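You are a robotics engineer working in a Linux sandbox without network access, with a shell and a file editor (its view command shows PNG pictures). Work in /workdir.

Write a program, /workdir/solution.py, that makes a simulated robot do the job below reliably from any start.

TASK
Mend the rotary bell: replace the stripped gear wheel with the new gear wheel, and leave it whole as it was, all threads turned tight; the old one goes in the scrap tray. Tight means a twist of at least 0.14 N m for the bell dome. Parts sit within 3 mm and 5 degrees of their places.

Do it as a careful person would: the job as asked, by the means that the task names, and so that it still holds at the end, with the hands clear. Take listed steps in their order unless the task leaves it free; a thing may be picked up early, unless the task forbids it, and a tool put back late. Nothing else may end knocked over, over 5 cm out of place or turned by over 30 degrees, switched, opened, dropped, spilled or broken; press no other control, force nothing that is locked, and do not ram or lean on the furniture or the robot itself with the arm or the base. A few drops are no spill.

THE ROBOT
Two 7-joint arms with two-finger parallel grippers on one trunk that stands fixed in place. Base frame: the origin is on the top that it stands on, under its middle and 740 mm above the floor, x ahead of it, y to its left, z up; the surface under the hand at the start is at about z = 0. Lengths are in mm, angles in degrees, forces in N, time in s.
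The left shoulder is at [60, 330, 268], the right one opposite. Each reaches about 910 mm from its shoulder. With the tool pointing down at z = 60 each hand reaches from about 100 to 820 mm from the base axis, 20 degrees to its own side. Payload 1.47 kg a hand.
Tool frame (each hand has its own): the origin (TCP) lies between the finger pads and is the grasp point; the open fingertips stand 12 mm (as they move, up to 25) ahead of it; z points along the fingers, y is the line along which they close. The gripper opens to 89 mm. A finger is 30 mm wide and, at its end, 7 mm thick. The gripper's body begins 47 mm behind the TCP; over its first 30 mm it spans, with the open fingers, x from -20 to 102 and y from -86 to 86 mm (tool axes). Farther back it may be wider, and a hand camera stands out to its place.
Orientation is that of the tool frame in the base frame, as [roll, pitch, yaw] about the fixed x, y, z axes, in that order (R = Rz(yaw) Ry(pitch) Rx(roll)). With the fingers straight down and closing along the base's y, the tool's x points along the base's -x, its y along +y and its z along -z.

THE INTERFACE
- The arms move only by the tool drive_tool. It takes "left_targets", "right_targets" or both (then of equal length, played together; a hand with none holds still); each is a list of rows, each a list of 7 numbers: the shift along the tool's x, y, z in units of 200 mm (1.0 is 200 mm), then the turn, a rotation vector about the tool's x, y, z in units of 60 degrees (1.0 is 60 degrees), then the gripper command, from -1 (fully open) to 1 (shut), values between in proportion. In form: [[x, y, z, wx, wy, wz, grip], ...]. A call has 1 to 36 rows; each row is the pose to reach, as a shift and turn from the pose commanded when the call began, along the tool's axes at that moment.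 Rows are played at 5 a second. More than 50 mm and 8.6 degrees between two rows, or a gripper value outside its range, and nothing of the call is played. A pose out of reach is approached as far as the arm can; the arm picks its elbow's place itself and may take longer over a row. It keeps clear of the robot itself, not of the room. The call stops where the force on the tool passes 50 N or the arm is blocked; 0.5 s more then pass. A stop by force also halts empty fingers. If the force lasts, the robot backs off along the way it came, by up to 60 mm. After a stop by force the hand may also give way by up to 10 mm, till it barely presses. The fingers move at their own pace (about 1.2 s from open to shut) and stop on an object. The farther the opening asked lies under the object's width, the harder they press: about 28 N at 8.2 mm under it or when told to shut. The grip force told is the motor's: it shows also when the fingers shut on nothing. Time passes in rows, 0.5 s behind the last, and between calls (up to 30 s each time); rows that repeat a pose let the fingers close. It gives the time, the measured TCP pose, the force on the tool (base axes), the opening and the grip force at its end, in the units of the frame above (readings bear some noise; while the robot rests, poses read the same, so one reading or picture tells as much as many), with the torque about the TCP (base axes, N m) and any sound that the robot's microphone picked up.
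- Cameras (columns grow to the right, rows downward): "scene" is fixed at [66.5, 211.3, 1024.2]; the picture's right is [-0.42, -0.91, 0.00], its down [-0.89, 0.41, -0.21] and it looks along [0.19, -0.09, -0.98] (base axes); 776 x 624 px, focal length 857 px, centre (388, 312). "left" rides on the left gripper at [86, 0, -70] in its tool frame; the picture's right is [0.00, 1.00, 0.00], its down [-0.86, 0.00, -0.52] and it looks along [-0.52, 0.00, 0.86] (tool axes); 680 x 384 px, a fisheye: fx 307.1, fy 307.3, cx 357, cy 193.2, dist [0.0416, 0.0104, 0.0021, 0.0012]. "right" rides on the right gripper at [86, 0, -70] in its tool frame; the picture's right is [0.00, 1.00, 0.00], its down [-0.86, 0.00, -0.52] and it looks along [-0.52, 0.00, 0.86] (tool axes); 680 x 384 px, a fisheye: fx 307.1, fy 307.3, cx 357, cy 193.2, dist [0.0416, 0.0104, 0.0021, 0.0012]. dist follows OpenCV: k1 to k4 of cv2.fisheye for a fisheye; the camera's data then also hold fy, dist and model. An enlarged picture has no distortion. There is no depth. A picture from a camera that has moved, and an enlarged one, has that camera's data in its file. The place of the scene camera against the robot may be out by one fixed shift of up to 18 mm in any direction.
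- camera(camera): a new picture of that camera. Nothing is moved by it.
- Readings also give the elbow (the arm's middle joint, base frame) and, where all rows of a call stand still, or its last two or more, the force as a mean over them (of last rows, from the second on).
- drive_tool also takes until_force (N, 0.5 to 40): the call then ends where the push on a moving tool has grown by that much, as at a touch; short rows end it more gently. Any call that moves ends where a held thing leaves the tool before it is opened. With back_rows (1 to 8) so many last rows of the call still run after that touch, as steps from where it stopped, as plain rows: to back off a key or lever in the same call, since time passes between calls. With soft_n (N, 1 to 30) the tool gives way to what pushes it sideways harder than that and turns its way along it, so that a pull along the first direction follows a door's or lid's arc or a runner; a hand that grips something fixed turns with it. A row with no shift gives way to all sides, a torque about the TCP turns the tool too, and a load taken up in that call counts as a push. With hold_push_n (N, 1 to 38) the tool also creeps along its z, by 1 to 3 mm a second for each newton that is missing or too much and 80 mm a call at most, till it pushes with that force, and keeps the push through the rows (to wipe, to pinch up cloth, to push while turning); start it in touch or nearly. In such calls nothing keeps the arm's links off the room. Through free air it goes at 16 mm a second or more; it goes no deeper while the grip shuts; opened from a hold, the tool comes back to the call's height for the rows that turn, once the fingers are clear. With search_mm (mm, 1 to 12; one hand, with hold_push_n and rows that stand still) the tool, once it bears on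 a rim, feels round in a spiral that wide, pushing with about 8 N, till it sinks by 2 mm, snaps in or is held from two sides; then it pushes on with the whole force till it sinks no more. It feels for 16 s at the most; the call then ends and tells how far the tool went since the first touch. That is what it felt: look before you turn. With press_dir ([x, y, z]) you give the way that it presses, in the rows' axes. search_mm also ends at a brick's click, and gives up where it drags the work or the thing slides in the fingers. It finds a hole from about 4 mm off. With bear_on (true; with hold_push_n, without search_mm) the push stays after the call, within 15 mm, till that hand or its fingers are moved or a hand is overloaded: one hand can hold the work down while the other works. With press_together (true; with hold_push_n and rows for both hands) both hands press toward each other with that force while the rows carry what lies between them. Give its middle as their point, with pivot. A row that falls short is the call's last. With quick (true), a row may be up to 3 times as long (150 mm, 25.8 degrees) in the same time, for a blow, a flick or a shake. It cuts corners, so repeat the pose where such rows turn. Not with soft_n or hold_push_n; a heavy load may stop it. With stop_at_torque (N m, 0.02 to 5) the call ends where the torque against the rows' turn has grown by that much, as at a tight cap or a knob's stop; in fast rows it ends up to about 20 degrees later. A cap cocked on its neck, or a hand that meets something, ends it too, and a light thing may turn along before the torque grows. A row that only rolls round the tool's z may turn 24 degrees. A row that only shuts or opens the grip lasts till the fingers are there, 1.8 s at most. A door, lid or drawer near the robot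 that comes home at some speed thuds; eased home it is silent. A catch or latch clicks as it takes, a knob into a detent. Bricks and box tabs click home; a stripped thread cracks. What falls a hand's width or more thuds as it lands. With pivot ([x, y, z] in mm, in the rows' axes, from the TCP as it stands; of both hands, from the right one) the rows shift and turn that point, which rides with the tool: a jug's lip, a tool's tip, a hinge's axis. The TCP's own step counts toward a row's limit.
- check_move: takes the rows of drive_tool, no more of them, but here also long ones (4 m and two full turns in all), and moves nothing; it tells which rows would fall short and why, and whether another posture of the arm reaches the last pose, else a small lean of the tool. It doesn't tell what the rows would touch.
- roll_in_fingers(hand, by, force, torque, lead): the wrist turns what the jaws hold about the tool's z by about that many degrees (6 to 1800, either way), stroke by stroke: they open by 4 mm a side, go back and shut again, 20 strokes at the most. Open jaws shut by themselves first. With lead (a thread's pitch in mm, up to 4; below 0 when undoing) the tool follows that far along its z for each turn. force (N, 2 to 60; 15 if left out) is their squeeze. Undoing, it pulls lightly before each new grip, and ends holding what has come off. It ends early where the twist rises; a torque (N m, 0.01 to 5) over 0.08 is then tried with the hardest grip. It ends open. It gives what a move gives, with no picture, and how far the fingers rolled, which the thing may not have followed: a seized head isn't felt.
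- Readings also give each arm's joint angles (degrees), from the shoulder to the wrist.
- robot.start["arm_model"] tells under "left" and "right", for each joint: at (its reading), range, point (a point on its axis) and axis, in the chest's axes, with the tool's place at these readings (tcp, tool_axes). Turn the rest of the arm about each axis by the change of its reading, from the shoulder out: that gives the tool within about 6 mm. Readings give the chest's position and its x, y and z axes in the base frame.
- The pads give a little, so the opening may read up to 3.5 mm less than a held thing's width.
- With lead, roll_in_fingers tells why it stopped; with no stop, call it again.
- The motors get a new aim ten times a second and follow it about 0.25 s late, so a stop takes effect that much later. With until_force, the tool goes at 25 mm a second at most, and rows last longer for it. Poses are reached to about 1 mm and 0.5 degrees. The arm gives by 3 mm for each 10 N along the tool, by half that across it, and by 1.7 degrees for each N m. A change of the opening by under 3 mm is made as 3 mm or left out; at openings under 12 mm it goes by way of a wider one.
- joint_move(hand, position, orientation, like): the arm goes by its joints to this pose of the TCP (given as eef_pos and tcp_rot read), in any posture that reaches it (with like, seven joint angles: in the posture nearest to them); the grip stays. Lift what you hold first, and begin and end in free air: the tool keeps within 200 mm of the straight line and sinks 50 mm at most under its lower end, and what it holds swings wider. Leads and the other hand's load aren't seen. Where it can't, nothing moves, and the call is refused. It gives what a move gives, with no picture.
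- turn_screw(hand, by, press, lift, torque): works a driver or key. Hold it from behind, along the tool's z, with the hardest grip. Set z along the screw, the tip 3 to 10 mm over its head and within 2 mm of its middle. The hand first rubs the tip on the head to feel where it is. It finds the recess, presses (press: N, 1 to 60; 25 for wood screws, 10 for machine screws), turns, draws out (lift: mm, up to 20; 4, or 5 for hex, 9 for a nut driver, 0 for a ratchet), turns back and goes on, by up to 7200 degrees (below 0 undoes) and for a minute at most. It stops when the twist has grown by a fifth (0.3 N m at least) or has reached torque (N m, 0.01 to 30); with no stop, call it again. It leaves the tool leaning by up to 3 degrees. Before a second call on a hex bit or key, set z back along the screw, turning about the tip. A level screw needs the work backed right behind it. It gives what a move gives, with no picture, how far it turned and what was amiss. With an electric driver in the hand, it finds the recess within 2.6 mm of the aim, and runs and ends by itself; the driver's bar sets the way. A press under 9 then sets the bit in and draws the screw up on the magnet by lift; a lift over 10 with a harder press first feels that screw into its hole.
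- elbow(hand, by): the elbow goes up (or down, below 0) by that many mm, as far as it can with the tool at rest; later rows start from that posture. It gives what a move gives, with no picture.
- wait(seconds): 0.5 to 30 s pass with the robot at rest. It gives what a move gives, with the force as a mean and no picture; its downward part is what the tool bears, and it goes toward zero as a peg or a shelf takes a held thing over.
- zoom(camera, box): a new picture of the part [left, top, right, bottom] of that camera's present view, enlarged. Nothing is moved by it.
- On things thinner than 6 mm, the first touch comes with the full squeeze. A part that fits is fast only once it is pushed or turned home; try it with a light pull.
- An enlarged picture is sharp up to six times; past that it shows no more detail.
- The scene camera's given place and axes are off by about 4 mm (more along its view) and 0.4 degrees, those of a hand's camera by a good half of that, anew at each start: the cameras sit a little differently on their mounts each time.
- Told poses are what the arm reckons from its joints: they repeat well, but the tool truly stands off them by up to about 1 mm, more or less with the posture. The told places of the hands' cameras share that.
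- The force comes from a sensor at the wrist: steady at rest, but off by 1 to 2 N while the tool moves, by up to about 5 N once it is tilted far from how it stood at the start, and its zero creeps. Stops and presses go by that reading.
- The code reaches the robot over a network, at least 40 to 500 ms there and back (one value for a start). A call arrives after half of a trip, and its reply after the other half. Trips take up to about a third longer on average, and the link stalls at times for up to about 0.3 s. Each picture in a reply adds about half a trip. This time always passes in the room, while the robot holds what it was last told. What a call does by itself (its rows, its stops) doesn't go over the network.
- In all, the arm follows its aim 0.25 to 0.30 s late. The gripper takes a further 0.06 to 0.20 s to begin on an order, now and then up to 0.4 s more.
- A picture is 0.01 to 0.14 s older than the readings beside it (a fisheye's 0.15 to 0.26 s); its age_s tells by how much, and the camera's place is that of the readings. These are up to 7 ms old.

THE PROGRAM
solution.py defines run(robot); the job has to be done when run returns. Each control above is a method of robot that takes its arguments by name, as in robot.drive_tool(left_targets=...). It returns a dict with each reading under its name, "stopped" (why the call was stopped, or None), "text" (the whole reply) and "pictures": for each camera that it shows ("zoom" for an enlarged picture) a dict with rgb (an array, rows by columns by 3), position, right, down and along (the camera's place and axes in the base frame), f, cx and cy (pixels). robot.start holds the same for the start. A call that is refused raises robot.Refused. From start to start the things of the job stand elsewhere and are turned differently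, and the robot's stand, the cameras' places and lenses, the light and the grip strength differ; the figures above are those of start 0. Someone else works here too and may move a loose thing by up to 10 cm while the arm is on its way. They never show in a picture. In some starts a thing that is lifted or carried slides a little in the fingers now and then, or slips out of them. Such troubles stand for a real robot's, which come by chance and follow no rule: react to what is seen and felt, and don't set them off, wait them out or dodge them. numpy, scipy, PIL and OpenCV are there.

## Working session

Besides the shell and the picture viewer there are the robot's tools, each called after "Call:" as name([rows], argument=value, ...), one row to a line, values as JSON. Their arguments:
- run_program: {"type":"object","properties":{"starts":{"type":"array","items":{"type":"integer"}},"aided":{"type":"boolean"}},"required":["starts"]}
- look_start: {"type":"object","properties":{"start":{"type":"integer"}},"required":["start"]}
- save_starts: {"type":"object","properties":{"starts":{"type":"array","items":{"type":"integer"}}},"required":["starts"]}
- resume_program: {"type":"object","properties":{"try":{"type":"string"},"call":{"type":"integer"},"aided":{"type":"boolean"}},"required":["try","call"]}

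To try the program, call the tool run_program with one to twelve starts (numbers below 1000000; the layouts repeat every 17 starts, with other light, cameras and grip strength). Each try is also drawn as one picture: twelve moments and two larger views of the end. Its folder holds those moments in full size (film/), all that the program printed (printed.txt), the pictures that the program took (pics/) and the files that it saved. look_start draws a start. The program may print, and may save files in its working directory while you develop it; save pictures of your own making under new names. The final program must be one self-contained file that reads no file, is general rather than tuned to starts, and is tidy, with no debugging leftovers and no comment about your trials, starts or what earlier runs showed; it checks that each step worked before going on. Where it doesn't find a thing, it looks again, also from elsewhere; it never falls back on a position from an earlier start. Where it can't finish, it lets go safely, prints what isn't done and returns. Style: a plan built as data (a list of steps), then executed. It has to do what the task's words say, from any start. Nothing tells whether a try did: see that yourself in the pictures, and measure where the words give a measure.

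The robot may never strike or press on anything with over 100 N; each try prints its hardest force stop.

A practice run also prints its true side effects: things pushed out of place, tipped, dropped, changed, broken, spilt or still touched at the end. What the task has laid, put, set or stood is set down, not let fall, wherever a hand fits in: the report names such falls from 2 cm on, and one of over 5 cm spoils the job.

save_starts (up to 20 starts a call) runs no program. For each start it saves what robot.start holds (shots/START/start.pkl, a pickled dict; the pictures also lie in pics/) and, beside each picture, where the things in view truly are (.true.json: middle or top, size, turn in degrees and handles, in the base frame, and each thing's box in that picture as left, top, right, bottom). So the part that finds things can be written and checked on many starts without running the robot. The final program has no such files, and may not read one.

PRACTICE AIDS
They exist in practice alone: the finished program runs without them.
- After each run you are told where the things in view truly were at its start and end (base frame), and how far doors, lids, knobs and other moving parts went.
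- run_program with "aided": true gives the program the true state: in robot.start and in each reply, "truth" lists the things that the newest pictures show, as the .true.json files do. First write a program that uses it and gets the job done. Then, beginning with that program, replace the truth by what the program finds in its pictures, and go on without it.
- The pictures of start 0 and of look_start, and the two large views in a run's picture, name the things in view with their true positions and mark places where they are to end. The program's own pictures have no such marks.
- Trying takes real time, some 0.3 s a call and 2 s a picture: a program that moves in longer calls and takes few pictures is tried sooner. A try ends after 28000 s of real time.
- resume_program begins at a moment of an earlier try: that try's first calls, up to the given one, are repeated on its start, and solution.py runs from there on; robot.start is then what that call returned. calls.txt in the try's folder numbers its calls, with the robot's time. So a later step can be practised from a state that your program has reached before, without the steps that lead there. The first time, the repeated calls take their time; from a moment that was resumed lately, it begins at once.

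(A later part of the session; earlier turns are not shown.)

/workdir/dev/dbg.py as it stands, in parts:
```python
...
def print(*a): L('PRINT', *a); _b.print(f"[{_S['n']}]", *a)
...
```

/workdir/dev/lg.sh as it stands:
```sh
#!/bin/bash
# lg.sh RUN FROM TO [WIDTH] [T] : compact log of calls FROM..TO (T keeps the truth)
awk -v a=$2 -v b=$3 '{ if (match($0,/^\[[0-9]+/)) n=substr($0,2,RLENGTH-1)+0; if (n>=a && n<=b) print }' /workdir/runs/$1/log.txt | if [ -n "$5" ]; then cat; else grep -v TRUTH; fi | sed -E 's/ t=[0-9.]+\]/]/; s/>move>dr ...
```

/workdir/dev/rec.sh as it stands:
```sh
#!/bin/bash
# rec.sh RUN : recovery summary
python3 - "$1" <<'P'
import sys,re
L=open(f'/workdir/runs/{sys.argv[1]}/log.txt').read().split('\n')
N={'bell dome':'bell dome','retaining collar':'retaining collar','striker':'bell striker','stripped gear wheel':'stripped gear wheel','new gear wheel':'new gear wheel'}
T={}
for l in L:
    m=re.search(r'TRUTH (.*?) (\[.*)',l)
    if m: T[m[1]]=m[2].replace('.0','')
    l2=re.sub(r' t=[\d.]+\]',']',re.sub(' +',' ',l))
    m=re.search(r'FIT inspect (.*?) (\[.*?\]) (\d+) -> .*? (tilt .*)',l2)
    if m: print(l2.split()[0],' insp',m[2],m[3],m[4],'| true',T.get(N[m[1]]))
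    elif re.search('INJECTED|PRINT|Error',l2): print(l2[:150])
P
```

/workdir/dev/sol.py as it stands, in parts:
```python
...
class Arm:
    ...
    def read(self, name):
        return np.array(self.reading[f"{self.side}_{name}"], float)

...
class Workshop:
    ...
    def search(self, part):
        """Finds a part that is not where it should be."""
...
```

Call:
run_program(starts=[200,201,202,203,204,205,206,207,208,209,210,211])

```text
start 200: the program ran to its end; ended at 565 s after 355 calls; force stops 0; side effects: none; picture: runs/041_start200/film.png
truly, at the start (base frame, mm): new gear wheel middle [171.0, 39.0, 6.0], turned 118.0 degrees; bell dome middle [318.0, 70.0, 74.0], turned -90.0 degrees; bell scrap top [365.0, -69.0, 4.0], turned -34.0 degrees; thumb lever middle [296.0, 86.0, 56.0], turned to -0.0 degrees (shut 0.0, open 24.0); scrap tray middle [365.0, -69.0, 13.0], turned -34.0 degrees; bell parts board middle [388.0, 240.0, 10.0], turned -90.0 degrees; blue plug middle [387.0, -238.0, 6.0], turned 90.0 degrees; bell leaflet middle [615.0, 80.0, 133.0], turned -90.0 degrees; blue lead middle [288.0, -270.0, 3.0]; blue plug middle [387.0, -302.0, 6.0], turned 90.0 degrees; black plug middle [387.0, -348.0, 6.0], turned 90.0 degrees
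truly, at the end (base frame, mm): new gear wheel middle [318.0, 56.0, 61.0], turned 104.0 degrees; bell striker middle [318.0, 70.0, 64.0], turned -90.0 degrees; bell dome middle [318.0, 70.0, 74.0], turned 35.0 degrees; stripped gear wheel middle [364.0, -68.0, 10.0], turned -105.0 degrees; bell scrap top [365.0, -69.0, 4.0], turned -34.0 degrees; thumb lever middle [296.0, 86.0, 56.0], turned to -0.0 degrees (shut 0.0, open 24.0); scrap tray middle [365.0, -69.0, 13.0], turned -34.0 degrees; bell parts board middle [396.0, 240.0, 10.0], turned -90.0 degrees; bell leaflet middle [615.0, 80.0, 133.0], turned -90.0 degrees; black lead middle [288.0, -380.0, 3.0]; white plug middle [387.0, -457.0, 6.0], turned 90.0 degrees; black plug middle [387.0, -412.0, 6.0], turned 90.0 degrees; black plug middle [387.0, -348.0, 6.0], turned 90.0 degrees; blue plug middle [387.0, -238.0, 6.0], turned 90.0 degrees; blue plug middle [387.0, -302.0, 6.0], turned 90.0 degrees; blue lead middle [288.0, -270.0, 3.0]
truly, parts that move: thumb lever turns from 0 (shut) to 24 (open) degrees: -0 at the start, -0 to -0 on the way, -0 at the end
[355] The bell is mended.
calls 355 t 564.7

start 201: the program ran to its end; ended at 635 s after 349 calls; force stops 0; side effects: none; picture: runs/041_start201/film.png
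truly, at the start (base frame, mm): new gear wheel middle [426.0, 110.0, 6.0], turned 130.0 degrees; bell dome middle [318.0, 170.0, 74.0], turned -90.0 degrees; bell scrap top [284.0, -58.0, 4.0], turned 95.0 degrees; thumb lever middle [296.0, 186.0, 56.0], turned to -0.0 degrees (shut 0.0, open 24.0); bell leaflet middle [603.0, 154.0, 133.0], turned -87.0 degrees; bell parts board middle [388.0, 340.0, 10.0], turned -90.0 degrees; blue plug middle [387.0, -138.0, 6.0], turned 90.0 degrees; scrap tray middle [284.0, -58.0, 13.0], turned 95.0 degrees; blue plug middle [387.0, -202.0, 6.0], turned 90.0 degrees; blue lead middle [288.0, -170.0, 3.0]; black plug middle [387.0, -248.0, 6.0], turned 90.0 degrees
truly, at the end (base frame, mm): new gear wheel middle [318.0, 156.0, 61.0], turned 132.0 degrees; bell dome middle [318.0, 170.0, 74.0], turned 45.0 degrees; stripped gear wheel middle [284.0, -58.0, 10.0], turned -15.0 degrees; bell scrap top [284.0, -58.0, 4.0], turned 95.0 degrees; thumb lever middle [296.0, 186.0, 56.0], turned to -0.0 degrees (shut 0.0, open 24.0); bell parts board middle [388.0, 339.0, 10.0], turned -90.0 degrees; bell leaflet middle [603.0, 154.0, 133.0], turned -87.0 degrees; scrap tray middle [284.0, -58.0, 13.0], turned 95.0 degrees; white plug middle [387.0, -357.0, 6.0], turned 90.0 degrees; blue plug middle [387.0, -138.0, 6.0], turned 90.0 degrees; black lead middle [288.0, -280.0, 3.0]; black plug middle [387.0, -312.0, 6.0], turned 90.0 degrees; blue lead middle [288.0, -170.0, 3.0]; black plug middle [387.0, -248.0, 6.0], turned 90.0 degrees
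truly, parts that move: thumb lever turns from 0 (shut) to 24 (open) degrees: -0 at the start, -0 to -0 on the way, -0 at the end
[349] The bell is mended.
calls 349 t 635.2

start 202: the program ran to its end; ended at 570 s after 347 calls; force stops 0; side effects: none; picture: runs/041_start202/film.png
truly, at the start (base frame, mm): new gear wheel middle [378.0, 73.0, 6.0], turned -79.0 degrees; bell dome middle [318.0, 20.0, 74.0], turned -90.0 degrees; bell scrap top [269.0, -171.0, 4.0], turned 136.0 degrees; thumb lever middle [296.0, 36.0, 56.0], turned to -0.0 degrees (shut 0.0, open 24.0); bell parts board middle [388.0, 190.0, 10.0], turned -90.0 degrees; blue plug middle [387.0, -288.0, 6.0], turned 90.0 degrees; bell leaflet middle [586.0, 62.0, 133.0], turned -99.0 degrees; blue plug middle [387.0, -352.0, 6.0], turned 90.0 degrees; scrap tray middle [269.0, -171.0, 13.0], turned 136.0 degrees; blue lead middle [288.0, -320.0, 3.0]; black plug middle [387.0, -398.0, 6.0], turned 90.0 degrees; black plug middle [387.0, -462.0, 6.0], turned 90.0 degrees; black lead middle [288.0, -430.0, 3.0]; white plug middle [387.0, -507.0, 6.0], turned 90.0 degrees
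truly, at the end (base frame, mm): new gear wheel middle [318.0, 6.0, 61.0], turned -173.0 degrees; bell dome middle [318.0, 20.0, 74.0], turned 46.0 degrees; stripped gear wheel middle [272.0, -175.0, 10.0], turned -120.0 degrees; bell scrap top [269.0, -171.0, 4.0], turned 136.0 degrees; thumb lever middle [296.0, 36.0, 56.0], turned to -0.0 degrees (shut 0.0, open 24.0); bell parts board middle [388.0, 190.0, 10.0], turned -90.0 degrees; bell leaflet middle [586.0, 62.0, 133.0], turned -99.0 degrees; scrap tray middle [269.0, -171.0, 13.0], turned 136.0 degrees; black lead middle [288.0, -430.0, 3.0]; white plug middle [387.0, -507.0, 6.0], turned 90.0 degrees; black plug middle [387.0, -462.0, 6.0], turned 90.0 degrees; black plug middle [387.0, -398.0, 6.0], turned 90.0 degrees; blue lead middle [288.0, -320.0, 3.0]; blue plug middle [387.0, -352.0, 6.0], turned 90.0 degrees; blue plug middle [387.0, -288.0, 6.0], turned 90.0 degrees
truly, parts that move: thumb lever turns from 0 (shut) to 24 (open) degrees: -0 at the start, -0 to -0 on the way, -0 at the end
[347] The bell is mended.
calls 347 t 570.3

start 203: the program ran to its end; ended at 526 s after 346 calls; force stops 1, the hardest at 50 N; side effects: none; picture: runs/041_start203/film.png
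truly, at the start (base frame, mm): new gear wheel middle [181.0, 42.0, 6.0], turned -90.0 degrees; bell dome middle [268.0, 70.0, 74.0], turned -90.0 degrees; bell scrap top [315.0, -65.0, 4.0], turned -144.0 degrees; scrap tray middle [315.0, -65.0, 13.0], turned -144.0 degrees; bell parts board middle [338.0, 240.0, 10.0], turned -90.0 degrees; bell leaflet middle [543.0, 98.0, 133.0], turned -85.0 degrees; blue plug middle [337.0, -238.0, 6.0], turned 90.0 degrees; thumb lever middle [246.0, 86.0, 56.0], turned to -0.0 degrees (shut 0.0, open 24.0); blue plug middle [337.0, -302.0, 6.0], turned 90.0 degrees; blue lead middle [238.0, -270.0, 3.0]; black plug middle [337.0, -348.0, 6.0], turned 90.0 degrees
truly, at the end (base frame, mm): new gear wheel middle [268.0, 55.0, 61.0], turned -63.0 degrees; bell striker middle [268.0, 70.0, 64.0], turned -90.0 degrees; retaining collar middle [268.0, 70.0, 75.0], turned -88.0 degrees; bell dome middle [268.0, 70.0, 74.0], turned 45.0 degrees; stripped gear wheel middle [316.0, -66.0, 10.0], turned -76.0 degrees; bell scrap top [315.0, -65.0, 4.0], turned -144.0 degrees; thumb lever middle [246.0, 86.0, 56.0], turned to -0.0 degrees (shut 0.0, open 24.0); scrap tray middle [315.0, -65.0, 13.0], turned -144.0 degrees; bell parts board middle [338.0, 239.0, 10.0], turned -90.0 degrees; bell leaflet middle [543.0, 98.0, 133.0], turned -85.0 degrees; white plug middle [337.0, -457.0, 6.0], turned 90.0 degrees; black plug middle [337.0, -412.0, 6.0], turned 90.0 degrees; black lead middle [237.0, -380.0, 3.0]; black plug middle [337.0, -348.0, 6.0], turned 90.0 degrees; blue plug middle [337.0, -302.0, 6.0], turned 90.0 degrees; blue plug middle [337.0, -238.0, 6.0], turned 90.0 degrees
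truly, parts that move: thumb lever turns from 0 (shut) to 24 (open) degrees: -0 at the start, -0 to -0 on the way, -0 at the end
[346] The bell is mended.
calls 346 t 526.4

start 204: the program ran to its end; ended at 591 s after 354 calls; force stops 0; side effects: none; picture: runs/041_start204/film.png
truly, at the start (base frame, mm): new gear wheel middle [189.0, 12.0, 6.0], turned -35.0 degrees; bell dome middle [318.0, 120.0, 74.0], turned -90.0 degrees; bell scrap top [278.0, -78.0, 4.0], turned 83.0 degrees; thumb lever middle [296.0, 136.0, 56.0], turned to -0.0 degrees (shut 0.0, open 24.0); bell parts board middle [388.0, 290.0, 10.0], turned -90.0 degrees; bell leaflet middle [584.0, 202.0, 133.0], turned -100.0 degrees; blue plug middle [387.0, -188.0, 6.0], turned 90.0 degrees; scrap tray middle [278.0, -78.0, 13.0], turned 83.0 degrees; blue plug middle [387.0, -252.0, 6.0], turned 90.0 degrees; blue lead middle [288.0, -220.0, 3.0]; black plug middle [387.0, -298.0, 6.0], turned 90.0 degrees
truly, at the end (base frame, mm): new gear wheel middle [318.0, 105.0, 61.0], turned -34.0 degrees; bell dome middle [318.0, 120.0, 74.0], turned 63.0 degrees; stripped gear wheel middle [279.0, -81.0, 10.0], turned -15.0 degrees; bell scrap top [278.0, -78.0, 4.0], turned 83.0 degrees; thumb lever middle [296.0, 136.0, 56.0], turned to -0.0 degrees (shut 0.0, open 24.0); bell parts board middle [388.0, 289.0, 10.0], turned -90.0 degrees; scrap tray middle [278.0, -78.0, 13.0], turned 83.0 degrees; bell leaflet middle [584.0, 202.0, 133.0], turned -100.0 degrees; white plug middle [387.0, -407.0, 6.0], turned 90.0 degrees; black lead middle [287.0, -330.0, 3.0]; black plug middle [387.0, -362.0, 6.0], turned 90.0 degrees; blue plug middle [387.0, -188.0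, 6.0], turned 90.0 degrees; black plug middle [387.0, -298.0, 6.0], turned 90.0 degrees; blue lead middle [288.0, -220.0, 3.0]; blue plug middle [387.0, -252.0, 6.0], turned 90.0 degrees
truly, parts that move: thumb lever turns from 0 (shut) to 24 (open) degrees: -0 at the start, -0 to -0 on the way, -0 at the end
[354] The bell is mended.
calls 354 t 590.7

start 205: the program ran to its end; ended at 615 s after 386 calls; force stops 0; side effects: none; picture: runs/041_start205/film.png
truly, at the start (base frame, mm): new gear wheel middle [408.0, 33.0, 6.0], turned -35.0 degrees; bell dome middle [318.0, 170.0, 74.0], turned -90.0 degrees; bell scrap top [207.0, 149.0, 4.0], turned 43.0 degrees; bell parts board middle [388.0, 340.0, 10.0], turned -90.0 degrees; blue plug middle [387.0, -138.0, 6.0], turned 90.0 degrees; bell leaflet middle [605.0, 295.0, 133.0], turned -90.0 degrees; thumb lever middle [296.0, 186.0, 56.0], turned to -0.0 degrees (shut 0.0, open 24.0); blue plug middle [387.0, -202.0, 6.0], turned 90.0 degrees; blue lead middle [288.0, -170.0, 3.0]; black plug middle [387.0, -248.0, 6.0], turned 90.0 degrees; pedal ball race middle [328.0, 700.0, 23.0], turned -90.0 degrees; pedal ball race middle [265.0, 693.0, 23.0], turned -90.0 degrees; scrap tray middle [207.0, 149.0, 13.0], turned 43.0 degrees
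truly, at the end (base frame, mm): new gear wheel middle [318.0, 155.0, 61.0], turned -21.0 degrees; bell striker middle [318.0, 170.0, 64.0], turned -90.0 degrees; retaining collar middle [318.0, 170.0, 75.0], turned -91.0 degrees; bell dome middle [318.0, 170.0, 74.0], turned 39.0 degrees; stripped gear wheel middle [208.0, 150.0, 10.0], turned -60.0 degrees; bell scrap top [207.0, 149.0, 4.0], turned 43.0 degrees; thumb lever middle [296.0, 186.0, 56.0], turned to -0.0 degrees (shut 0.0, open 24.0); scrap tray middle [207.0, 149.0, 13.0], turned 43.0 degrees; bell parts board middle [389.0, 340.0, 10.0], turned -91.0 degrees; bell leaflet middle [605.0, 295.0, 133.0], turned -90.0 degrees; white plug middle [387.0, -357.0, 6.0], turned 90.0 degrees; blue plug middle [387.0, -138.0, 6.0], turned 90.0 degrees; black lead middle [288.0, -280.0, 3.0]; black plug middle [387.0, -312.0, 6.0], turned 90.0 degrees; blue lead middle [288.0, -170.0, 3.0]; black plug middle [387.0, -248.0, 6.0], turned 90.0 degrees
truly, parts that move: thumb lever turns from 0 (shut) to 24 (open) degrees: -0 at the start, -0 to -0 on the way, -0 at the end
[212] fit the new gear wheel: the part slipped out of the fingers
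[386] The bell is mended.
calls 386 t 615.3

start 206: the program ran to its end; ended at 873 s after 502 calls; force stops 0; side effects: none; picture: runs/041_start206/film.png
truly, at the start (base frame, mm): new gear wheel middle [184.0, 115.0, 6.0], turned -156.0 degrees; bell dome middle [318.0, 170.0, 74.0], turned -90.0 degrees; bell scrap top [205.0, 33.0, 4.0], turned 166.0 degrees; thumb lever middle [296.0, 186.0, 56.0], turned to -0.0 degrees (shut 0.0, open 24.0); scrap tray middle [205.0, 33.0, 13.0], turned 166.0 degrees; blue plug middle [387.0, -138.0, 6.0], turned 90.0 degrees; bell leaflet middle [577.0, 280.0, 133.0], turned -81.0 degrees; blue lead middle [288.0, -170.0, 3.0]; blue plug middle [387.0, -202.0, 6.0], turned 90.0 degrees; bell parts board middle [388.0, 340.0, 10.0], turned -90.0 degrees; pedal ball race middle [328.0, 700.0, 23.0], turned -90.0 degrees; black plug middle [387.0, -248.0, 6.0], turned 90.0 degrees; pedal ball race middle [265.0, 693.0, 23.0], turned -90.0 degrees; pedal reflector middle [328.0, 770.0, 40.0], turned -90.0 degrees
truly, at the end (base frame, mm): new gear wheel middle [318.0, 155.0, 61.0], turned -145.0 degrees; retaining collar middle [318.0, 170.0, 75.0], turned -88.0 degrees; bell dome middle [318.0, 170.0, 74.0], turned 15.0 degrees; stripped gear wheel middle [200.0, 32.0, 10.0], turned -90.0 degrees; bell scrap top [201.0, 34.0, 4.0], turned 164.0 degrees; thumb lever middle [296.0, 186.0, 56.0], turned to -0.0 degrees (shut 0.0, open 24.0); scrap tray middle [201.0, 34.0, 13.0], turned 164.0 degrees; bell parts board middle [387.0, 338.0, 10.0], turned -89.0 degrees; bell leaflet middle [577.0, 280.0, 133.0], turned -81.0 degrees; white plug middle [387.0, -357.0, 6.0], turned 90.0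 degrees; blue plug middle [387.0, -138.0, 6.0], turned 90.0 degrees; black lead middle [288.0, -280.0, 3.0]; black plug middle [387.0, -312.0, 6.0], turned 90.0 degrees; blue lead middle [288.0, -170.0, 3.0]; black plug middle [387.0, -248.0, 6.0], turned 90.0 degrees; blue plug middle [387.0, -202.0, 6.0], turned 90.0 degrees
truly, parts that move: thumb lever turns from 0 (shut) to 24 (open) degrees: -0 at the start, -0 to -0 on the way, -0 at the end
[81] unscrew the dome and set it aside: the part slipped out of the fingers
[108] unscrew the dome and set it aside: the part slipped out of the fingers
[502] The bell is mended.
calls 502 t 873.3

start 207: the program ran to its end; ended at 722 s after 423 calls; force stops 0; side effects: none; picture: runs/041_start207/film.png
truly, at the start (base frame, mm): new gear wheel middle [103.0, -21.0, 6.0], turned 50.0 degrees; bell dome middle [268.0, 70.0, 74.0], turned -90.0 degrees; bell scrap top [328.0, -100.0, 4.0], turned -90.0 degrees; thumb lever middle [246.0, 86.0, 56.0], turned to -0.0 degrees (shut 0.0, open 24.0); bell leaflet middle [551.0, 98.0, 133.0], turned -88.0 degrees; bell parts board middle [338.0, 240.0, 10.0], turned -90.0 degrees; scrap tray middle [328.0, -100.0, 13.0], turned -90.0 degrees; blue plug middle [337.0, -238.0, 6.0], turned 90.0 degrees; blue plug middle [337.0, -302.0, 6.0], turned 90.0 degrees; blue lead middle [238.0, -270.0, 3.0]; black plug middle [337.0, -348.0, 6.0], turned 90.0 degrees; black plug middle [337.0, -412.0, 6.0], turned 90.0 degrees
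truly, at the end (base frame, mm): new gear wheel middle [268.0, 56.0, 61.0], turned -36.0 degrees; bell striker middle [268.0, 70.0, 64.0], turned -90.0 degrees; retaining collar middle [268.0, 70.0, 75.0], turned -90.0 degrees; bell dome middle [268.0, 70.0, 74.0], turned 34.0 degrees; stripped gear wheel middle [328.0, -100.0, 10.0], turned 75.0 degrees; bell scrap top [328.0, -100.0, 4.0], turned -90.0 degrees; thumb lever middle [246.0, 86.0, 56.0], turned to -0.0 degrees (shut 0.0, open 24.0); scrap tray middle [328.0, -100.0, 13.0], turned -90.0 degrees; bell parts board middle [339.0, 239.0, 10.0], turned -90.0 degrees; bell leaflet middle [551.0, 98.0, 133.0], turned -88.0 degrees; white plug middle [337.0, -457.0, 6.0], turned 90.0 degrees; black plug middle [337.0, -412.0, 6.0], turned 90.0 degrees; black lead middle [238.0, -380.0, 3.0]; black plug middle [337.0, -348.0, 6.0], turned 90.0 degrees; blue plug middle [337.0, -302.0, 6.0], turned 90.0 degrees; blue plug middle [337.0, -238.0, 6.0], turned 90.0 degrees
truly, parts that move: thumb lever turns from 0 (shut) to 24 (open) degrees: -0 at the start, -0 to -0 on the way, -0 at the end
[192] put the stripped gear wheel in the scrap tray: the part slipped out of the fingers
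[423] The bell is mended.
calls 423 t 721.8

start 208: the program ran to its end; ended at 886 s after 464 calls; force stops 0; side effects: none; picture: runs/041_start208/film.png
truly, at the start (base frame, mm): new gear wheel middle [224.0, 11.0, 6.0], turned -27.0 degrees; bell dome middle [318.0, 20.0, 74.0], turned -90.0 degrees; bell scrap top [393.0, -22.0, 4.0], turned -85.0 degrees; thumb lever middle [296.0, 36.0, 56.0], turned to -0.0 degrees (shut 0.0, open 24.0); bell parts board middle [388.0, 190.0, 10.0], turned -90.0 degrees; bell leaflet middle [577.0, 123.0, 133.0], turned -92.0 degrees; blue plug middle [387.0, -288.0, 6.0], turned 90.0 degrees; scrap tray middle [393.0, -22.0, 13.0], turned -85.0 degrees; blue lead middle [288.0, -320.0, 3.0]; blue plug middle [387.0, -352.0, 6.0], turned 90.0 degrees; black plug middle [387.0, -398.0, 6.0], turned 90.0 degrees; black lead middle [287.0, -430.0, 3.0]; black plug middle [387.0, -462.0, 6.0], turned 90.0 degrees
truly, at the end (base frame, mm): new gear wheel middle [318.0, 5.0, 61.0], turned -7.0 degrees; bell striker middle [318.0, 20.0, 64.0], turned -90.0 degrees; retaining collar middle [318.0, 20.0, 75.0], turned 22.0 degrees; bell dome middle [318.0, 20.0, 74.0], turned 51.0 degrees; stripped gear wheel middle [393.0, -23.0, 10.0], turned -90.0 degrees; bell scrap top [393.0, -22.0, 4.0], turned -85.0 degrees; thumb lever middle [296.0, 36.0, 56.0], turned to -0.0 degrees (shut 0.0, open 24.0); scrap tray middle [393.0, -22.0, 13.0], turned -85.0 degrees; bell parts board middle [389.0, 190.0, 10.0], turned -91.0 degrees; bell leaflet middle [577.0, 123.0, 133.0], turned -92.0 degrees; black lead middle [287.0, -430.0, 3.0]; white plug middle [387.0, -507.0, 6.0], turned 90.0 degrees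; black plug middle [387.0, -462.0, 6.0], turned 90.0 degrees; black plug middle [387.0, -398.0, 6.0], turned 90.0 degrees; blue lead middle [288.0, -320.0, 3.0]; blue plug middle [387.0, -352.0, 6.0], turned 90.0 degrees
truly, parts that move: thumb lever turns from 0 (shut) to 24 (open) degrees: -0 at the start, -0 to -0 on the way, -0 at the end
[115] put the collar on its peg: the part slipped out of the fingers
[392] start the dome on its thread: the part slipped out of the fingers
[464] The bell is mended.
calls 464 t 885.9

start 209: the program ran to its end; ended at 711 s after 350 calls; force stops 0; side effects: none; picture: runs/041_start209/film.png
truly, at the start (base frame, mm): new gear wheel middle [340.0, -18.0, 6.0], turned 114.0 degrees; bell dome middle [268.0, 70.0, 74.0], turned -90.0 degrees; bell scrap top [213.0, -90.0, 4.0], turned 144.0 degrees; bell leaflet middle [546.0, 28.0, 133.0], turned -93.0 degrees; bell parts board middle [338.0, 240.0, 10.0], turned -90.0 degrees; thumb lever middle [246.0, 86.0, 56.0], turned to -0.0 degrees (shut 0.0, open 24.0); blue plug middle [337.0, -238.0, 6.0], turned 90.0 degrees; scrap tray middle [213.0, -90.0, 13.0], turned 144.0 degrees; blue plug middle [337.0, -302.0, 6.0], turned 90.0 degrees; blue lead middle [238.0, -270.0, 3.0]; black plug middle [337.0, -348.0, 6.0], turned 90.0 degrees
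truly, at the end (base frame, mm): new gear wheel middle [268.0, 55.0, 61.0], turned 104.0 degrees; bell dome middle [268.0, 70.0, 74.0], turned 44.0 degrees; stripped gear wheel middle [217.0, -94.0, 10.0], turned -105.0 degrees; bell scrap top [213.0, -90.0, 4.0], turned 144.0 degrees; thumb lever middle [246.0, 86.0, 56.0], turned to -0.0 degrees (shut 0.0, open 24.0); scrap tray middle [213.0, -90.0, 13.0], turned 144.0 degrees; bell parts board middle [337.0, 239.0, 10.0], turned -90.0 degrees; bell leaflet middle [546.0, 28.0, 133.0], turned -93.0 degrees; white plug middle [337.0, -457.0, 6.0], turned 90.0 degrees; black plug middle [337.0, -412.0, 6.0], turned 90.0 degrees; black lead middle [237.0, -380.0, 3.0]; black plug middle [337.0, -348.0, 6.0], turned 90.0 degrees; blue plug middle [337.0, -302.0, 6.0], turned 90.0 degrees; blue plug middle [337.0, -238.0, 6.0], turned 90.0 degrees; blue lead middle [238.0, -270.0, 3.0]
truly, parts that move: thumb lever turns from 0 (shut) to 24 (open) degrees: -0 at the start, -0 to -0 on the way, -0 at the end
[350] The bell is mended.
calls 350 t 710.3

start 210: the program ran to its end; ended at 585 s after 360 calls; force stops 0; side effects: none; picture: runs/041_start210/film.png
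truly, at the start (base frame, mm): new gear wheel middle [265.0, -40.0, 6.0], turned 26.0 degrees; bell dome middle [268.0, 170.0, 74.0], turned -90.0 degrees; bell scrap top [145.0, -14.0, 4.0], turned -96.0 degrees; bell parts board middle [338.0, 340.0, 10.0], turned -90.0 degrees; bell leaflet middle [554.0, 225.0, 133.0], turned -88.0 degrees; thumb lever middle [246.0, 186.0, 56.0], turned to -0.0 degrees (shut 0.0, open 24.0); blue plug middle [337.0, -138.0, 6.0], turned 90.0 degrees; blue plug middle [337.0, -202.0, 6.0], turned 90.0 degrees
truly, at the end (base frame, mm): new gear wheel middle [268.0, 156.0, 61.0], turned 28.0 degrees; bell striker middle [268.0, 170.0, 64.0], turned -90.0 degrees; retaining collar middle [268.0, 170.0, 75.0], turned -88.0 degrees; bell dome middle [268.0, 170.0, 74.0], turned 57.0 degrees; stripped gear wheel middle [148.0, -15.0, 10.0], turned -53.0 degrees; bell scrap top [145.0, -14.0, 4.0], turned -96.0 degrees; thumb lever middle [246.0, 186.0, 56.0], turned to -0.0 degrees (shut 0.0, open 24.0); bell parts board middle [338.0, 340.0, 10.0], turned -90.0 degrees; scrap tray middle [145.0, -14.0, 13.0], turned -96.0 degrees; bell leaflet middle [554.0, 225.0, 133.0], turned -88.0 degrees; white plug middle [337.0, -357.0, 6.0], turned 90.0 degrees; black plug middle [337.0, -312.0, 6.0], turned 90.0 degrees; blue plug middle [337.0, -138.0, 6.0], turned 90.0 degrees; black lead middle [238.0, -280.0, 3.0]; blue lead middle [238.0, -170.0, 3.0]; black plug middle [337.0, -248.0, 6.0], turned 90.0 degrees
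truly, parts that move: thumb lever turns from 0 (shut) to 24 (open) degrees: -0 at the start, -0 to -0 on the way, -0 at the end
[360] The bell is mended.
calls 360 t 584.6

start 211: the program ran to its end; ended at 675 s after 388 calls; force stops 0; side effects: none; picture: runs/041_start211/film.png
truly, at the start (base frame, mm): new gear wheel middle [376.0, -73.0, 6.0], turned 9.0 degrees; bell dome middle [318.0, 20.0, 74.0], turned -90.0 degrees; bell scrap top [187.0, -157.0, 4.0], turned 50.0 degrees; bell leaflet middle [550.0, 69.0, 133.0], turned -93.0 degrees; bell parts board middle [388.0, 190.0, 10.0], turned -90.0 degrees; thumb lever middle [296.0, 36.0, 56.0], turned to -0.0 degrees (shut 0.0, open 24.0); blue plug middle [387.0, -288.0, 6.0], turned 90.0 degrees; blue plug middle [387.0, -352.0, 6.0], turned 90.0 degrees; blue lead middle [288.0, -320.0, 3.0]; black plug middle [387.0, -398.0, 6.0], turned 90.0 degrees; scrap tray middle [187.0, -157.0, 13.0], turned 50.0 degrees; black plug middle [387.0, -462.0, 6.0], turned 90.0 degrees; black lead middle [288.0, -430.0, 3.0]; white plug middle [387.0, -507.0, 6.0], turned 90.0 degrees
truly, at the end (base frame, mm): new gear wheel middle [318.0, 6.0, 61.0], turned 7.0 degrees; bell striker middle [318.0, 20.0, 64.0], turned -89.0 degrees; retaining collar middle [318.0, 20.0, 75.0], turned -89.0 degrees; bell dome middle [318.0, 20.0, 74.0], turned 40.0 degrees; stripped gear wheel middle [186.0, -164.0, 10.0], turned -61.0 degrees; bell scrap top [187.0, -157.0, 4.0], turned 50.0 degrees; thumb lever middle [296.0, 36.0, 56.0], turned to -0.0 degrees (shut 0.0, open 24.0); bell leaflet middle [550.0, 69.0, 133.0], turned -93.0 degrees; bell parts board middle [387.0, 190.0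, 10.0], turned -90.0 degrees; scrap tray middle [187.0, -157.0, 13.0], turned 50.0 degrees; black lead middle [288.0, -430.0, 3.0]; white plug middle [387.0, -507.0, 6.0], turned 90.0 degrees; black plug middle [387.0, -462.0, 6.0], turned 90.0 degrees; black plug middle [387.0, -398.0, 6.0], turned 90.0 degrees; blue lead middle [288.0, -320.0, 3.0]; blue plug middle [387.0, -352.0, 6.0], turned 90.0 degrees
truly, parts that move: thumb lever turns from 0 (shut) to 24 (open) degrees: -0 at the start, -0 to -0 on the way, -0 at the end
[205] fit the new gear wheel: the fingers did not close on the new gear wheel
[388] The bell is mended.
calls 388 t 674.9
```

View /workdir/runs/041_start206/film.png

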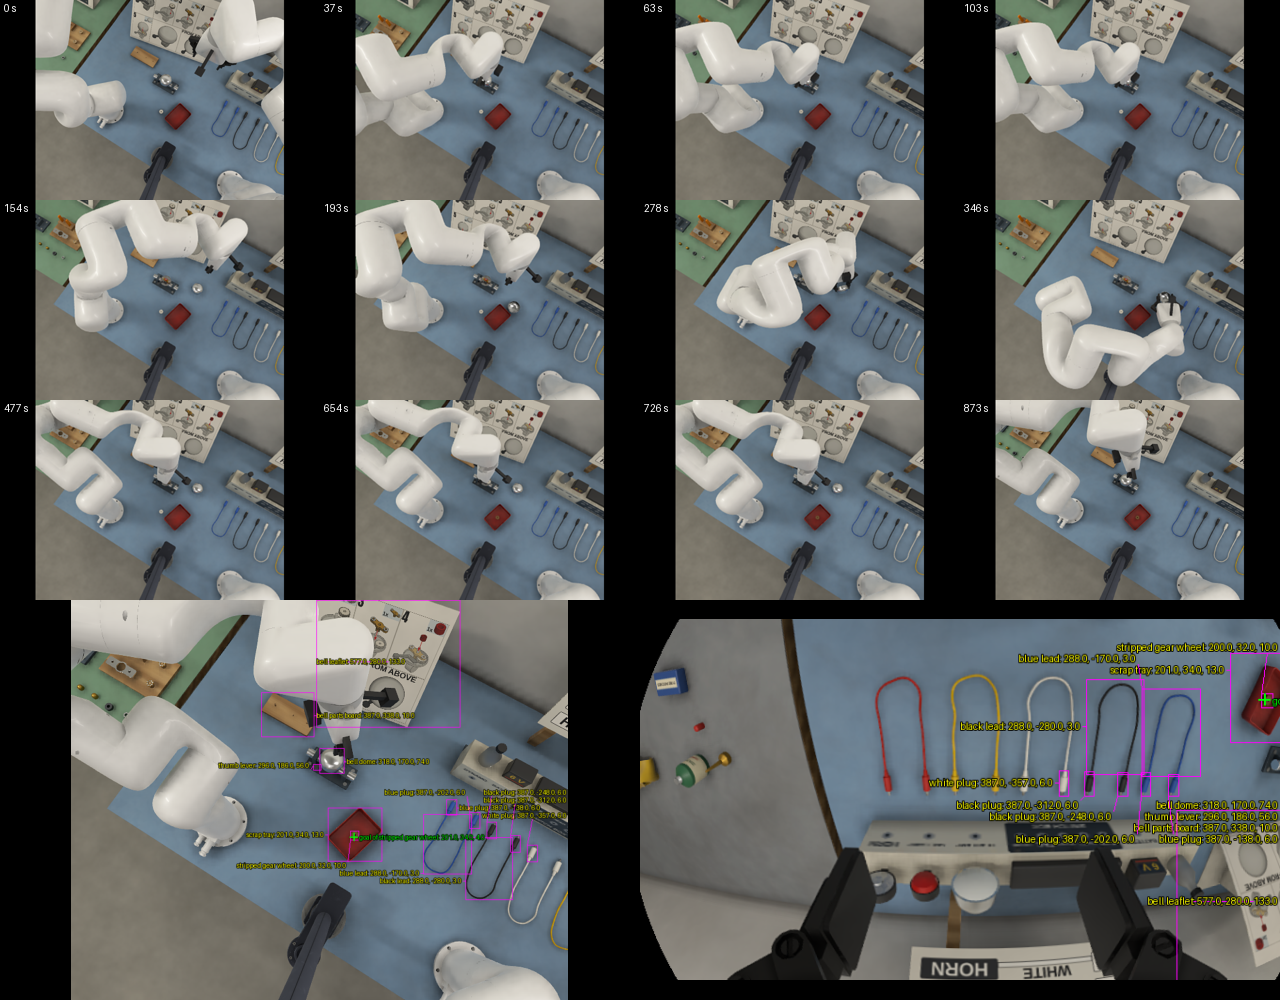

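```bash
cd /workdir; n=$(grep -n "passed its limit" runs/041_start203/log.txt | head -1 | sed -E 's/^[0-9]+:\[([0-9]+).*/\1/'); dev/lg.sh 041_start203 $((n-6)) $((n+5)) 260 | sed -E 's/ J \[.*//'; for s in 206 208 207 205 211; do echo == $s; dev/rec.sh 041_start$s | sed 's/| true None//'; done
```

```text
[288] snap_collar>press>drive 4 pos [268.9, 68.8, 104.9] yaw -89.6 F [-2.1, 1.4, 10.5] Tz 0.0 op 8.4 1.6
[289] snap_collar>press>drive 5 pos [268.8, 68.6, 104.6] yaw -89.5 F [-1.4, 3.1, 14.4] Tz 0.0 op 8.4 1.4
[290] snap_collar>press>drive 5 pos [268.8, 68.7, 104.7] yaw -90.1 F [-0.4, 1.3, 15.1] Tz 0.0 op 8.7 1.8
[291] snap_collar>press>drive 5 pos [268.7, 68.8, 104.6] yaw -90.0 F [0.6, 1.7, 16.9] Tz 0.0 op 8.7 2.4
[292] snap_collar>press>drive 5 pos [268.6, 68.9, 104.5] yaw -90.1 F [0.5, 0.6, 19.9] Tz -0.01 op 8.7 2.1
[293] snap_collar>press>drive 5 pos [268.6, 69.0, 104.3] yaw -90.0 F [-0.2, 1.6, 22.2] Tz -0.01 op 9.3 2.6
[294] snap_collar>press>drive 5 pos [267.8, 69.9, 104.5] yaw -90.1 F [-0.6, 0.7, 1.4] Tz 0.0 op 8.1 0.6 ['heard: snap', 'stopped in row 5: the force on the tool passed its limit at 50 N (the readings are from after the stop); the commanded pose is now the meas
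[295] snap_collar>press>drive 2 pos [268.0, 69.4, 104.5] yaw -89.5 F [-0.5, 0.4, 2.7] Tz 0.0 op 8.1 0.5
[296] snap_collar>grip 1 pos [268.2, 69.3, 104.0] yaw -89.5 F [0.0, 0.0, -0.9] Tz 0.0 op 20.1 0.1
[297] snap_collar>mv 7 pos [268.2, 69.3, 128.3] yaw -89.5 F [0.2, -0.1, -0.9] Tz 0.0 op 20.1 0.0
[298] FIT sight_on_seat collar [268.61 69.66 71.06] yaw -89.6 tilt 0.5 score 0.82
[298] ===== start the dome on its thread
[299] put_on>pick_up>grip 1 pos [268.1, 69.3, 128.1] yaw -89.5 F [0.4, 0.0, -1.0] Tz 0.01 op 74.4 0.0
== 206
[81] PRINT unscrew the dome and set it aside: the part slipped out of the fingers
[96]  insp [379. 20. 0.] 14 tilt 1.1 mid [379.1 19.8 14.4] like 0.82 score 0.66 9s 
[108] PRINT unscrew the dome and set it aside: the part slipped out of the fingers
[122]  insp [379. 21. 0.] 14 tilt 61.1 mid [348.8 38.3 32.2] like 0.00 score 0.09 7s 
[133]  insp [284. -12. 0.] 12 tilt 179.7 mid [283.3 -10.9 15. ] like 0.85 score 0.65 8s 
[171]  insp [389. 3. 0.] 14 tilt 21.9 mid [362.9 -19.9 22.8] like 0.12 score 0.11 9s 
[182]  insp [352. -36. 0.] 12 tilt 179.6 mid [352.7 -32.8 14.8] like 0.88 score 0.69 7s 
[218]  insp [386. 2. 0.] 14 tilt 2.1 mid [381. -3.7 13.9] like 0.70 score 0.56 12s 
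[502] PRINT The bell is mended.
== 208
[115] PRINT put the collar on its peg: the part slipped out of the fingers
[129]  insp [383. 184. 10.] 14 tilt 2.1 mid [388.4 180.7 2.6] like 0.00 score 0.14 2s 
[140]  insp [262. 258. 0.] 12 tilt 91.3 mid [261.4 257.6 5.3] like 0.72 score 0.54 1s 
[178]  insp [181. 102. 0.] 14 tilt 1.3 mid [181.7 101.8 3.7] like 0.89 score 0.76 1s 
[392] PRINT start the dome on its thread: the part slipped out of the fingers
[406]  insp [ 221. -100. 0.] 14 tilt 40.7 mid [246.4 -76.1 33.4] like 0.00 score 0.08 9s 
[419]  insp [ 52. -106. 0.] 12 tilt 3.2 mid [ 48.4 -102.9 13.5] like 0.82 score 0.64 9s 
[464] PRINT The bell is mended.
== 207
[192] PRINT put the stripped gear wheel in the scrap tray: the part slipped out of the fingers
[206]  insp [271. 62. 55.] 14 tilt 92.2 mid [256.2 54.8 58.2] like 0.00 score 0.15 53s 
[217]  insp [316. 184. 10.] 12 tilt 88.3 mid [314.4 177.5 28.8] like 0.28 score 0.25 15s 
[226]  insp [360. 186. 10.] 12 tilt 92.7 mid [374.4 192.6 -12.1] like 0.21 score 0.37 12s 
[239]  insp [ 332. -124. 4.] 12 tilt 0.2 mid [ 330.4 -124.9 8.7] like 0.59 score 0.44 15s 
[423] PRINT The bell is mended.
== 205
[212] PRINT fit the new gear wheel: the part slipped out of the fingers
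[227]  insp [407. 32. 0.] 14 tilt 0.7 mid [408.1 34.3 5.2] like 0.79 score 0.62 14s 
[386] PRINT The bell is mended.
== 211
[205] PRINT fit the new gear wheel: the fingers did not close on the new gear wheel
[223]  insp [376. -72. 0.] 14 tilt 126.8 mid [361.6 -54.2 11.1] like 0.00 score 0.09 17s 
[234]  insp [ 286. -104. 0.] 12 tilt 0.8 mid [ 285.9 -103.5 4.9] like 0.54 score 0.38 12s 
[388] PRINT The bell is mended.
```

```bash
cd /workdir; grep -E "FIT sight_board" runs/041_start200/log.txt | cut -c1-130; dev/lg.sh 041_start200 100 175 170 | grep -E "lower|feel|press|=====" | sed -E 's/ J \[.*//' | head -50
python3 - <<'P'
import re,glob,collections
sc=collections.defaultdict(list)
for f in sorted(glob.glob('runs/041_*/log.txt')):
    L=open(f).read().split('\n'); tz=[]
    for l in L:
        m=re.search(r'FIT (\w+) (\w+)_outline.*score ([\d.]+)',l)
        if m: sc[m[1],m[2]].append(float(m[3]))
        m=re.search(r'tighten_dome>(drive|grip|roll).*Tz (\S+)',l)
        if m: tz.append(m[1][0]+m[2])
    print(f[9:17],' '.join(tz))
for k,v in sorted(sc.items()): v.sort(); print(k,len(v),v[:6],'med',v[len(v)//2])
P
```

```text
[115 t=164.8]    FIT sight_board board_outline [388.5  240.97  -0.23] yaw 90.1 tilt 0.0 score 0.73
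[118 t=167.8]    FIT sight_board board_outline [388.34 240.66  -0.65] yaw 90.2 tilt 0.0 score 0.69
[152 t=227.2]    FIT sight_board board_outline [396.69 241.52  -0.43] yaw 90.4 tilt 0.0 score 0.70
[155 t=230.4]    FIT sight_board board_outline [396.63 240.27  -0.57] yaw 90.4 tilt 0.0 score 0.68
[102] ===== put the collar on its peg
[120] put_on>lower>mv 4 {uf 6} pos [388.9, 232.1, 52.1] yaw -90.1 F [0.1, -0.2, 0.4] Tz 0.0 op 12.0 25.0
[121] put_on>lower>mv 3 pos [388.9, 231.9, 47.5] yaw -89.6 F [0.3, -0.2, 0.2] Tz 0.0 op 12.0 25.7
[122] put_on>lower>mv 2 pos [388.7, 231.9, 45.3] yaw -90.1 F [0.2, -0.1, 0.2] Tz 0.0 op 12.0 24.9
[123] put_on>lower>mv 2 pos [389.1, 231.9, 43.2] yaw -90.1 F [0.2, -0.2, 0.4] Tz 0.0 op 12.0 24.8
[124] put_on>lower>centre_on>drive 2 pos [388.2, 231.4, 42.9] yaw -90.1 F [0.3, -0.3, 0.2] Tz 0.0 op 12.0 25.5
[125] put_on>lower>centre_on>drive 2 pos [388.7, 232.5, 42.8] yaw -89.6 F [0.1, -0.1, 0.1] Tz 0.0 op 12.0 25.5
[126] put_on>lower>centre_on>drive 2 pos [388.8, 231.9, 43.7] yaw -90.2 F [0.4, -0.1, 0.4] Tz 0.0 op 12.0 25.2
[127] put_on>lower>drive 9 {uf 3} pos [388.8, 232.3, 40.5] yaw -90.1 F [0.1, -0.2, 0.6] Tz 0.0 op 12.0 25.7 ['stopped in row 5: TOUCH']
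[128] put_on>lower>press>drive 4 pos [388.9, 232.1, 40.2] yaw -90.1 F [0.1, -0.9, 2.5] Tz -0.01 op 12.0 24.9
[129] put_on>lower>press>drive 4 pos [388.8, 232.2, 40.1] yaw -90.1 F [-0.1, -1.4, 4.7] Tz 0.0 op 12.0 25.4
[130] put_on>lower>press>drive 2 pos [388.0, 232.5, 39.9] yaw -90.1 F [0.4, -0.2, 0.4] Tz -0.01 op 12.0 25.3
[131] put_on>lower>feel_for_hole 2 {'hold_push_n': 4, 'search_mm': 3} pos [392.4, 232.2, 36.4] yaw -90.7 F [-0.8, 1.9, 4.5] Tz -0.01 op 12.0 25.4 ['the left tool went sin
[132] put_on>lower>feel_for_hole>drive 3 pos [396.0, 230.8, 36.6] yaw -90.1 F [-3.6, 1.5, 11.3] Tz 0.0 op 12.0 25.0
[133] put_on>lower>drive 5 {uf 3} pos [396.0, 230.9, 36.7] yaw -90.0 F [-0.2, 0.1, 1.3] Tz 0.0 op 12.0 25.0 ['stopped in row 2: TOUCH']
[137] ===== put the striker on its peg
[157] put_on>lower>mv 3 {uf 6} pos [397.0, 285.0, 68.4] yaw -90.2 F [0.2, 0.0, 0.1] Tz 0.0 op 16.0 23.9
[158] put_on>lower>mv 3 pos [396.7, 284.0, 64.8] yaw -90.2 F [0.1, 0.1, 0.1] Tz 0.01 op 16.0 24.5
[159] put_on>lower>mv 2 pos [396.8, 284.0, 61.9] yaw -89.7 F [0.1, -0.1, 0.0] Tz 0.0 op 16.0 24.1
[160] put_on>lower>mv 2 pos [396.9, 283.8, 60.4] yaw -89.6 F [0.2, 0.0, 0.0] Tz 0.0 op 16.0 24.4
[161] put_on>lower>centre_on>drive 2 pos [396.7, 283.9, 60.3] yaw -90.2 F [0.2, 0.0, 0.0] Tz 0.0 op 16.0 24.5
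[162] put_on>lower>drive 13 {uf 3} pos [397.3, 284.0, 57.4] yaw -90.2 F [0.0, 0.2, 0.0] Tz -0.01 op 16.0 23.7 ['stopped in row 4: TOUCH']
[163] put_on>lower>press>drive 4 pos [396.5, 284.5, 56.2] yaw -90.2 F [0.3, 0.0, 0.0] Tz 0.0 op 16.0 24.4
[164] put_on>lower>press>drive 4 pos [396.8, 284.5, 54.6] yaw -90.2 F [0.2, 0.1, 0.1] Tz 0.0 op 16.0 25.0
[165] put_on>lower>press>drive 2 pos [396.7, 284.5, 54.6] yaw -90.2 F [0.1, 0.0, 0.1] Tz 0.0 op 16.0 24.0
[166] put_on>lower>drive 8 {uf 3} pos [396.9, 284.6, 47.8] yaw -90.2 F [0.0, -0.1, 0.5] Tz 0.0 op 16.0 24.3 ['stopped in row 7: TOUCH']
[170] ===== measure the gear's pin
[175] ===== put the stripped gear wheel in the scrap tray
start200 g0.0 r0.01 g0.01 d0.19 d0.25 g0.01
start201 g-0.01 r-0.03 g-0.02 d0.21 g-0.01
start202 g0.01 r0.0 g0.0 d0.23 g-0.01
start203 g0.01 r0.0 g-0.01 d0.23 g0.01
start204 g0.02 r0.03 g0.01 d0.23 g0.01
start205 g-0.02 r-0.01 g0.0 d0.2 g-0.01
start206 g0.01 r0.01 g0.01 d0.2 g0.01
start207 g0.0 r-0.01 g0.0 d0.21 g-0.01
start208 g-0.03 r-0.02 g-0.02 d0.18 g-0.02
start209 g0.01 r-0.01 g0.02 d0.21 g-0.01
start210 g0.0 r0.0 g-0.04 d0.23 g0.0
start211 g0.01 r0.01 g0.03 d0.21 g0.01
('measure_works', 'base_and_collar') 12 [0.68, 0.68, 0.7, 0.71, 0.72, 0.74] med 0.75
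('sight', 'collar') 36 [0.76, 0.76, 0.77, 0.78, 0.78, 0.8] med 0.84
('sight', 'dome') 81 [0.08, 0.08, 0.09, 0.09, 0.12, 0.17] med 0.63
('sight', 'gear') 125 [0.08, 0.08, 0.1, 0.1, 0.11, 0.11] med 0.61
('sight', 'striker') 48 [0.8, 0.82, 0.82, 0.82, 0.82, 0.83] med 0.88
('sight_bell', 'base') 48 [0.45, 0.57, 0.58, 0.6, 0.62, 0.64] med 0.7
('sight_board', 'board') 48 [0.63, 0.68, 0.69, 0.7, 0.72, 0.73] med 0.76
('sight_in_hand', 'collar') 24 [0.81, 0.81, 0.81, 0.83, 0.83, 0.84] med 0.85
('sight_in_hand', 'dome') 12 [0.59, 0.6, 0.63, 0.63, 0.63, 0.67] med 0.67
('sight_in_hand', 'gear') 12 [0.68, 0.69, 0.7, 0.7, 0.7, 0.71] med 0.72
('sight_in_hand', 'striker') 24 [0.8, 0.83, 0.83, 0.84, 0.84, 0.84] med 0.86
('sight_on_seat', 'collar') 36 [0.71, 0.74, 0.75, 0.76, 0.77, 0.79] med 0.83
('sight_on_seat', 'dome') 24 [0.61, 0.65, 0.66, 0.67, 0.68, 0.68] med 0.71
('sight_on_seat', 'gear') 12 [0.79, 0.81, 0.82, 0.82, 0.82, 0.83] med 0.83
('sight_on_seat', 'striker') 24 [0.81, 0.82, 0.82, 0.83, 0.84, 0.84] med 0.89
```

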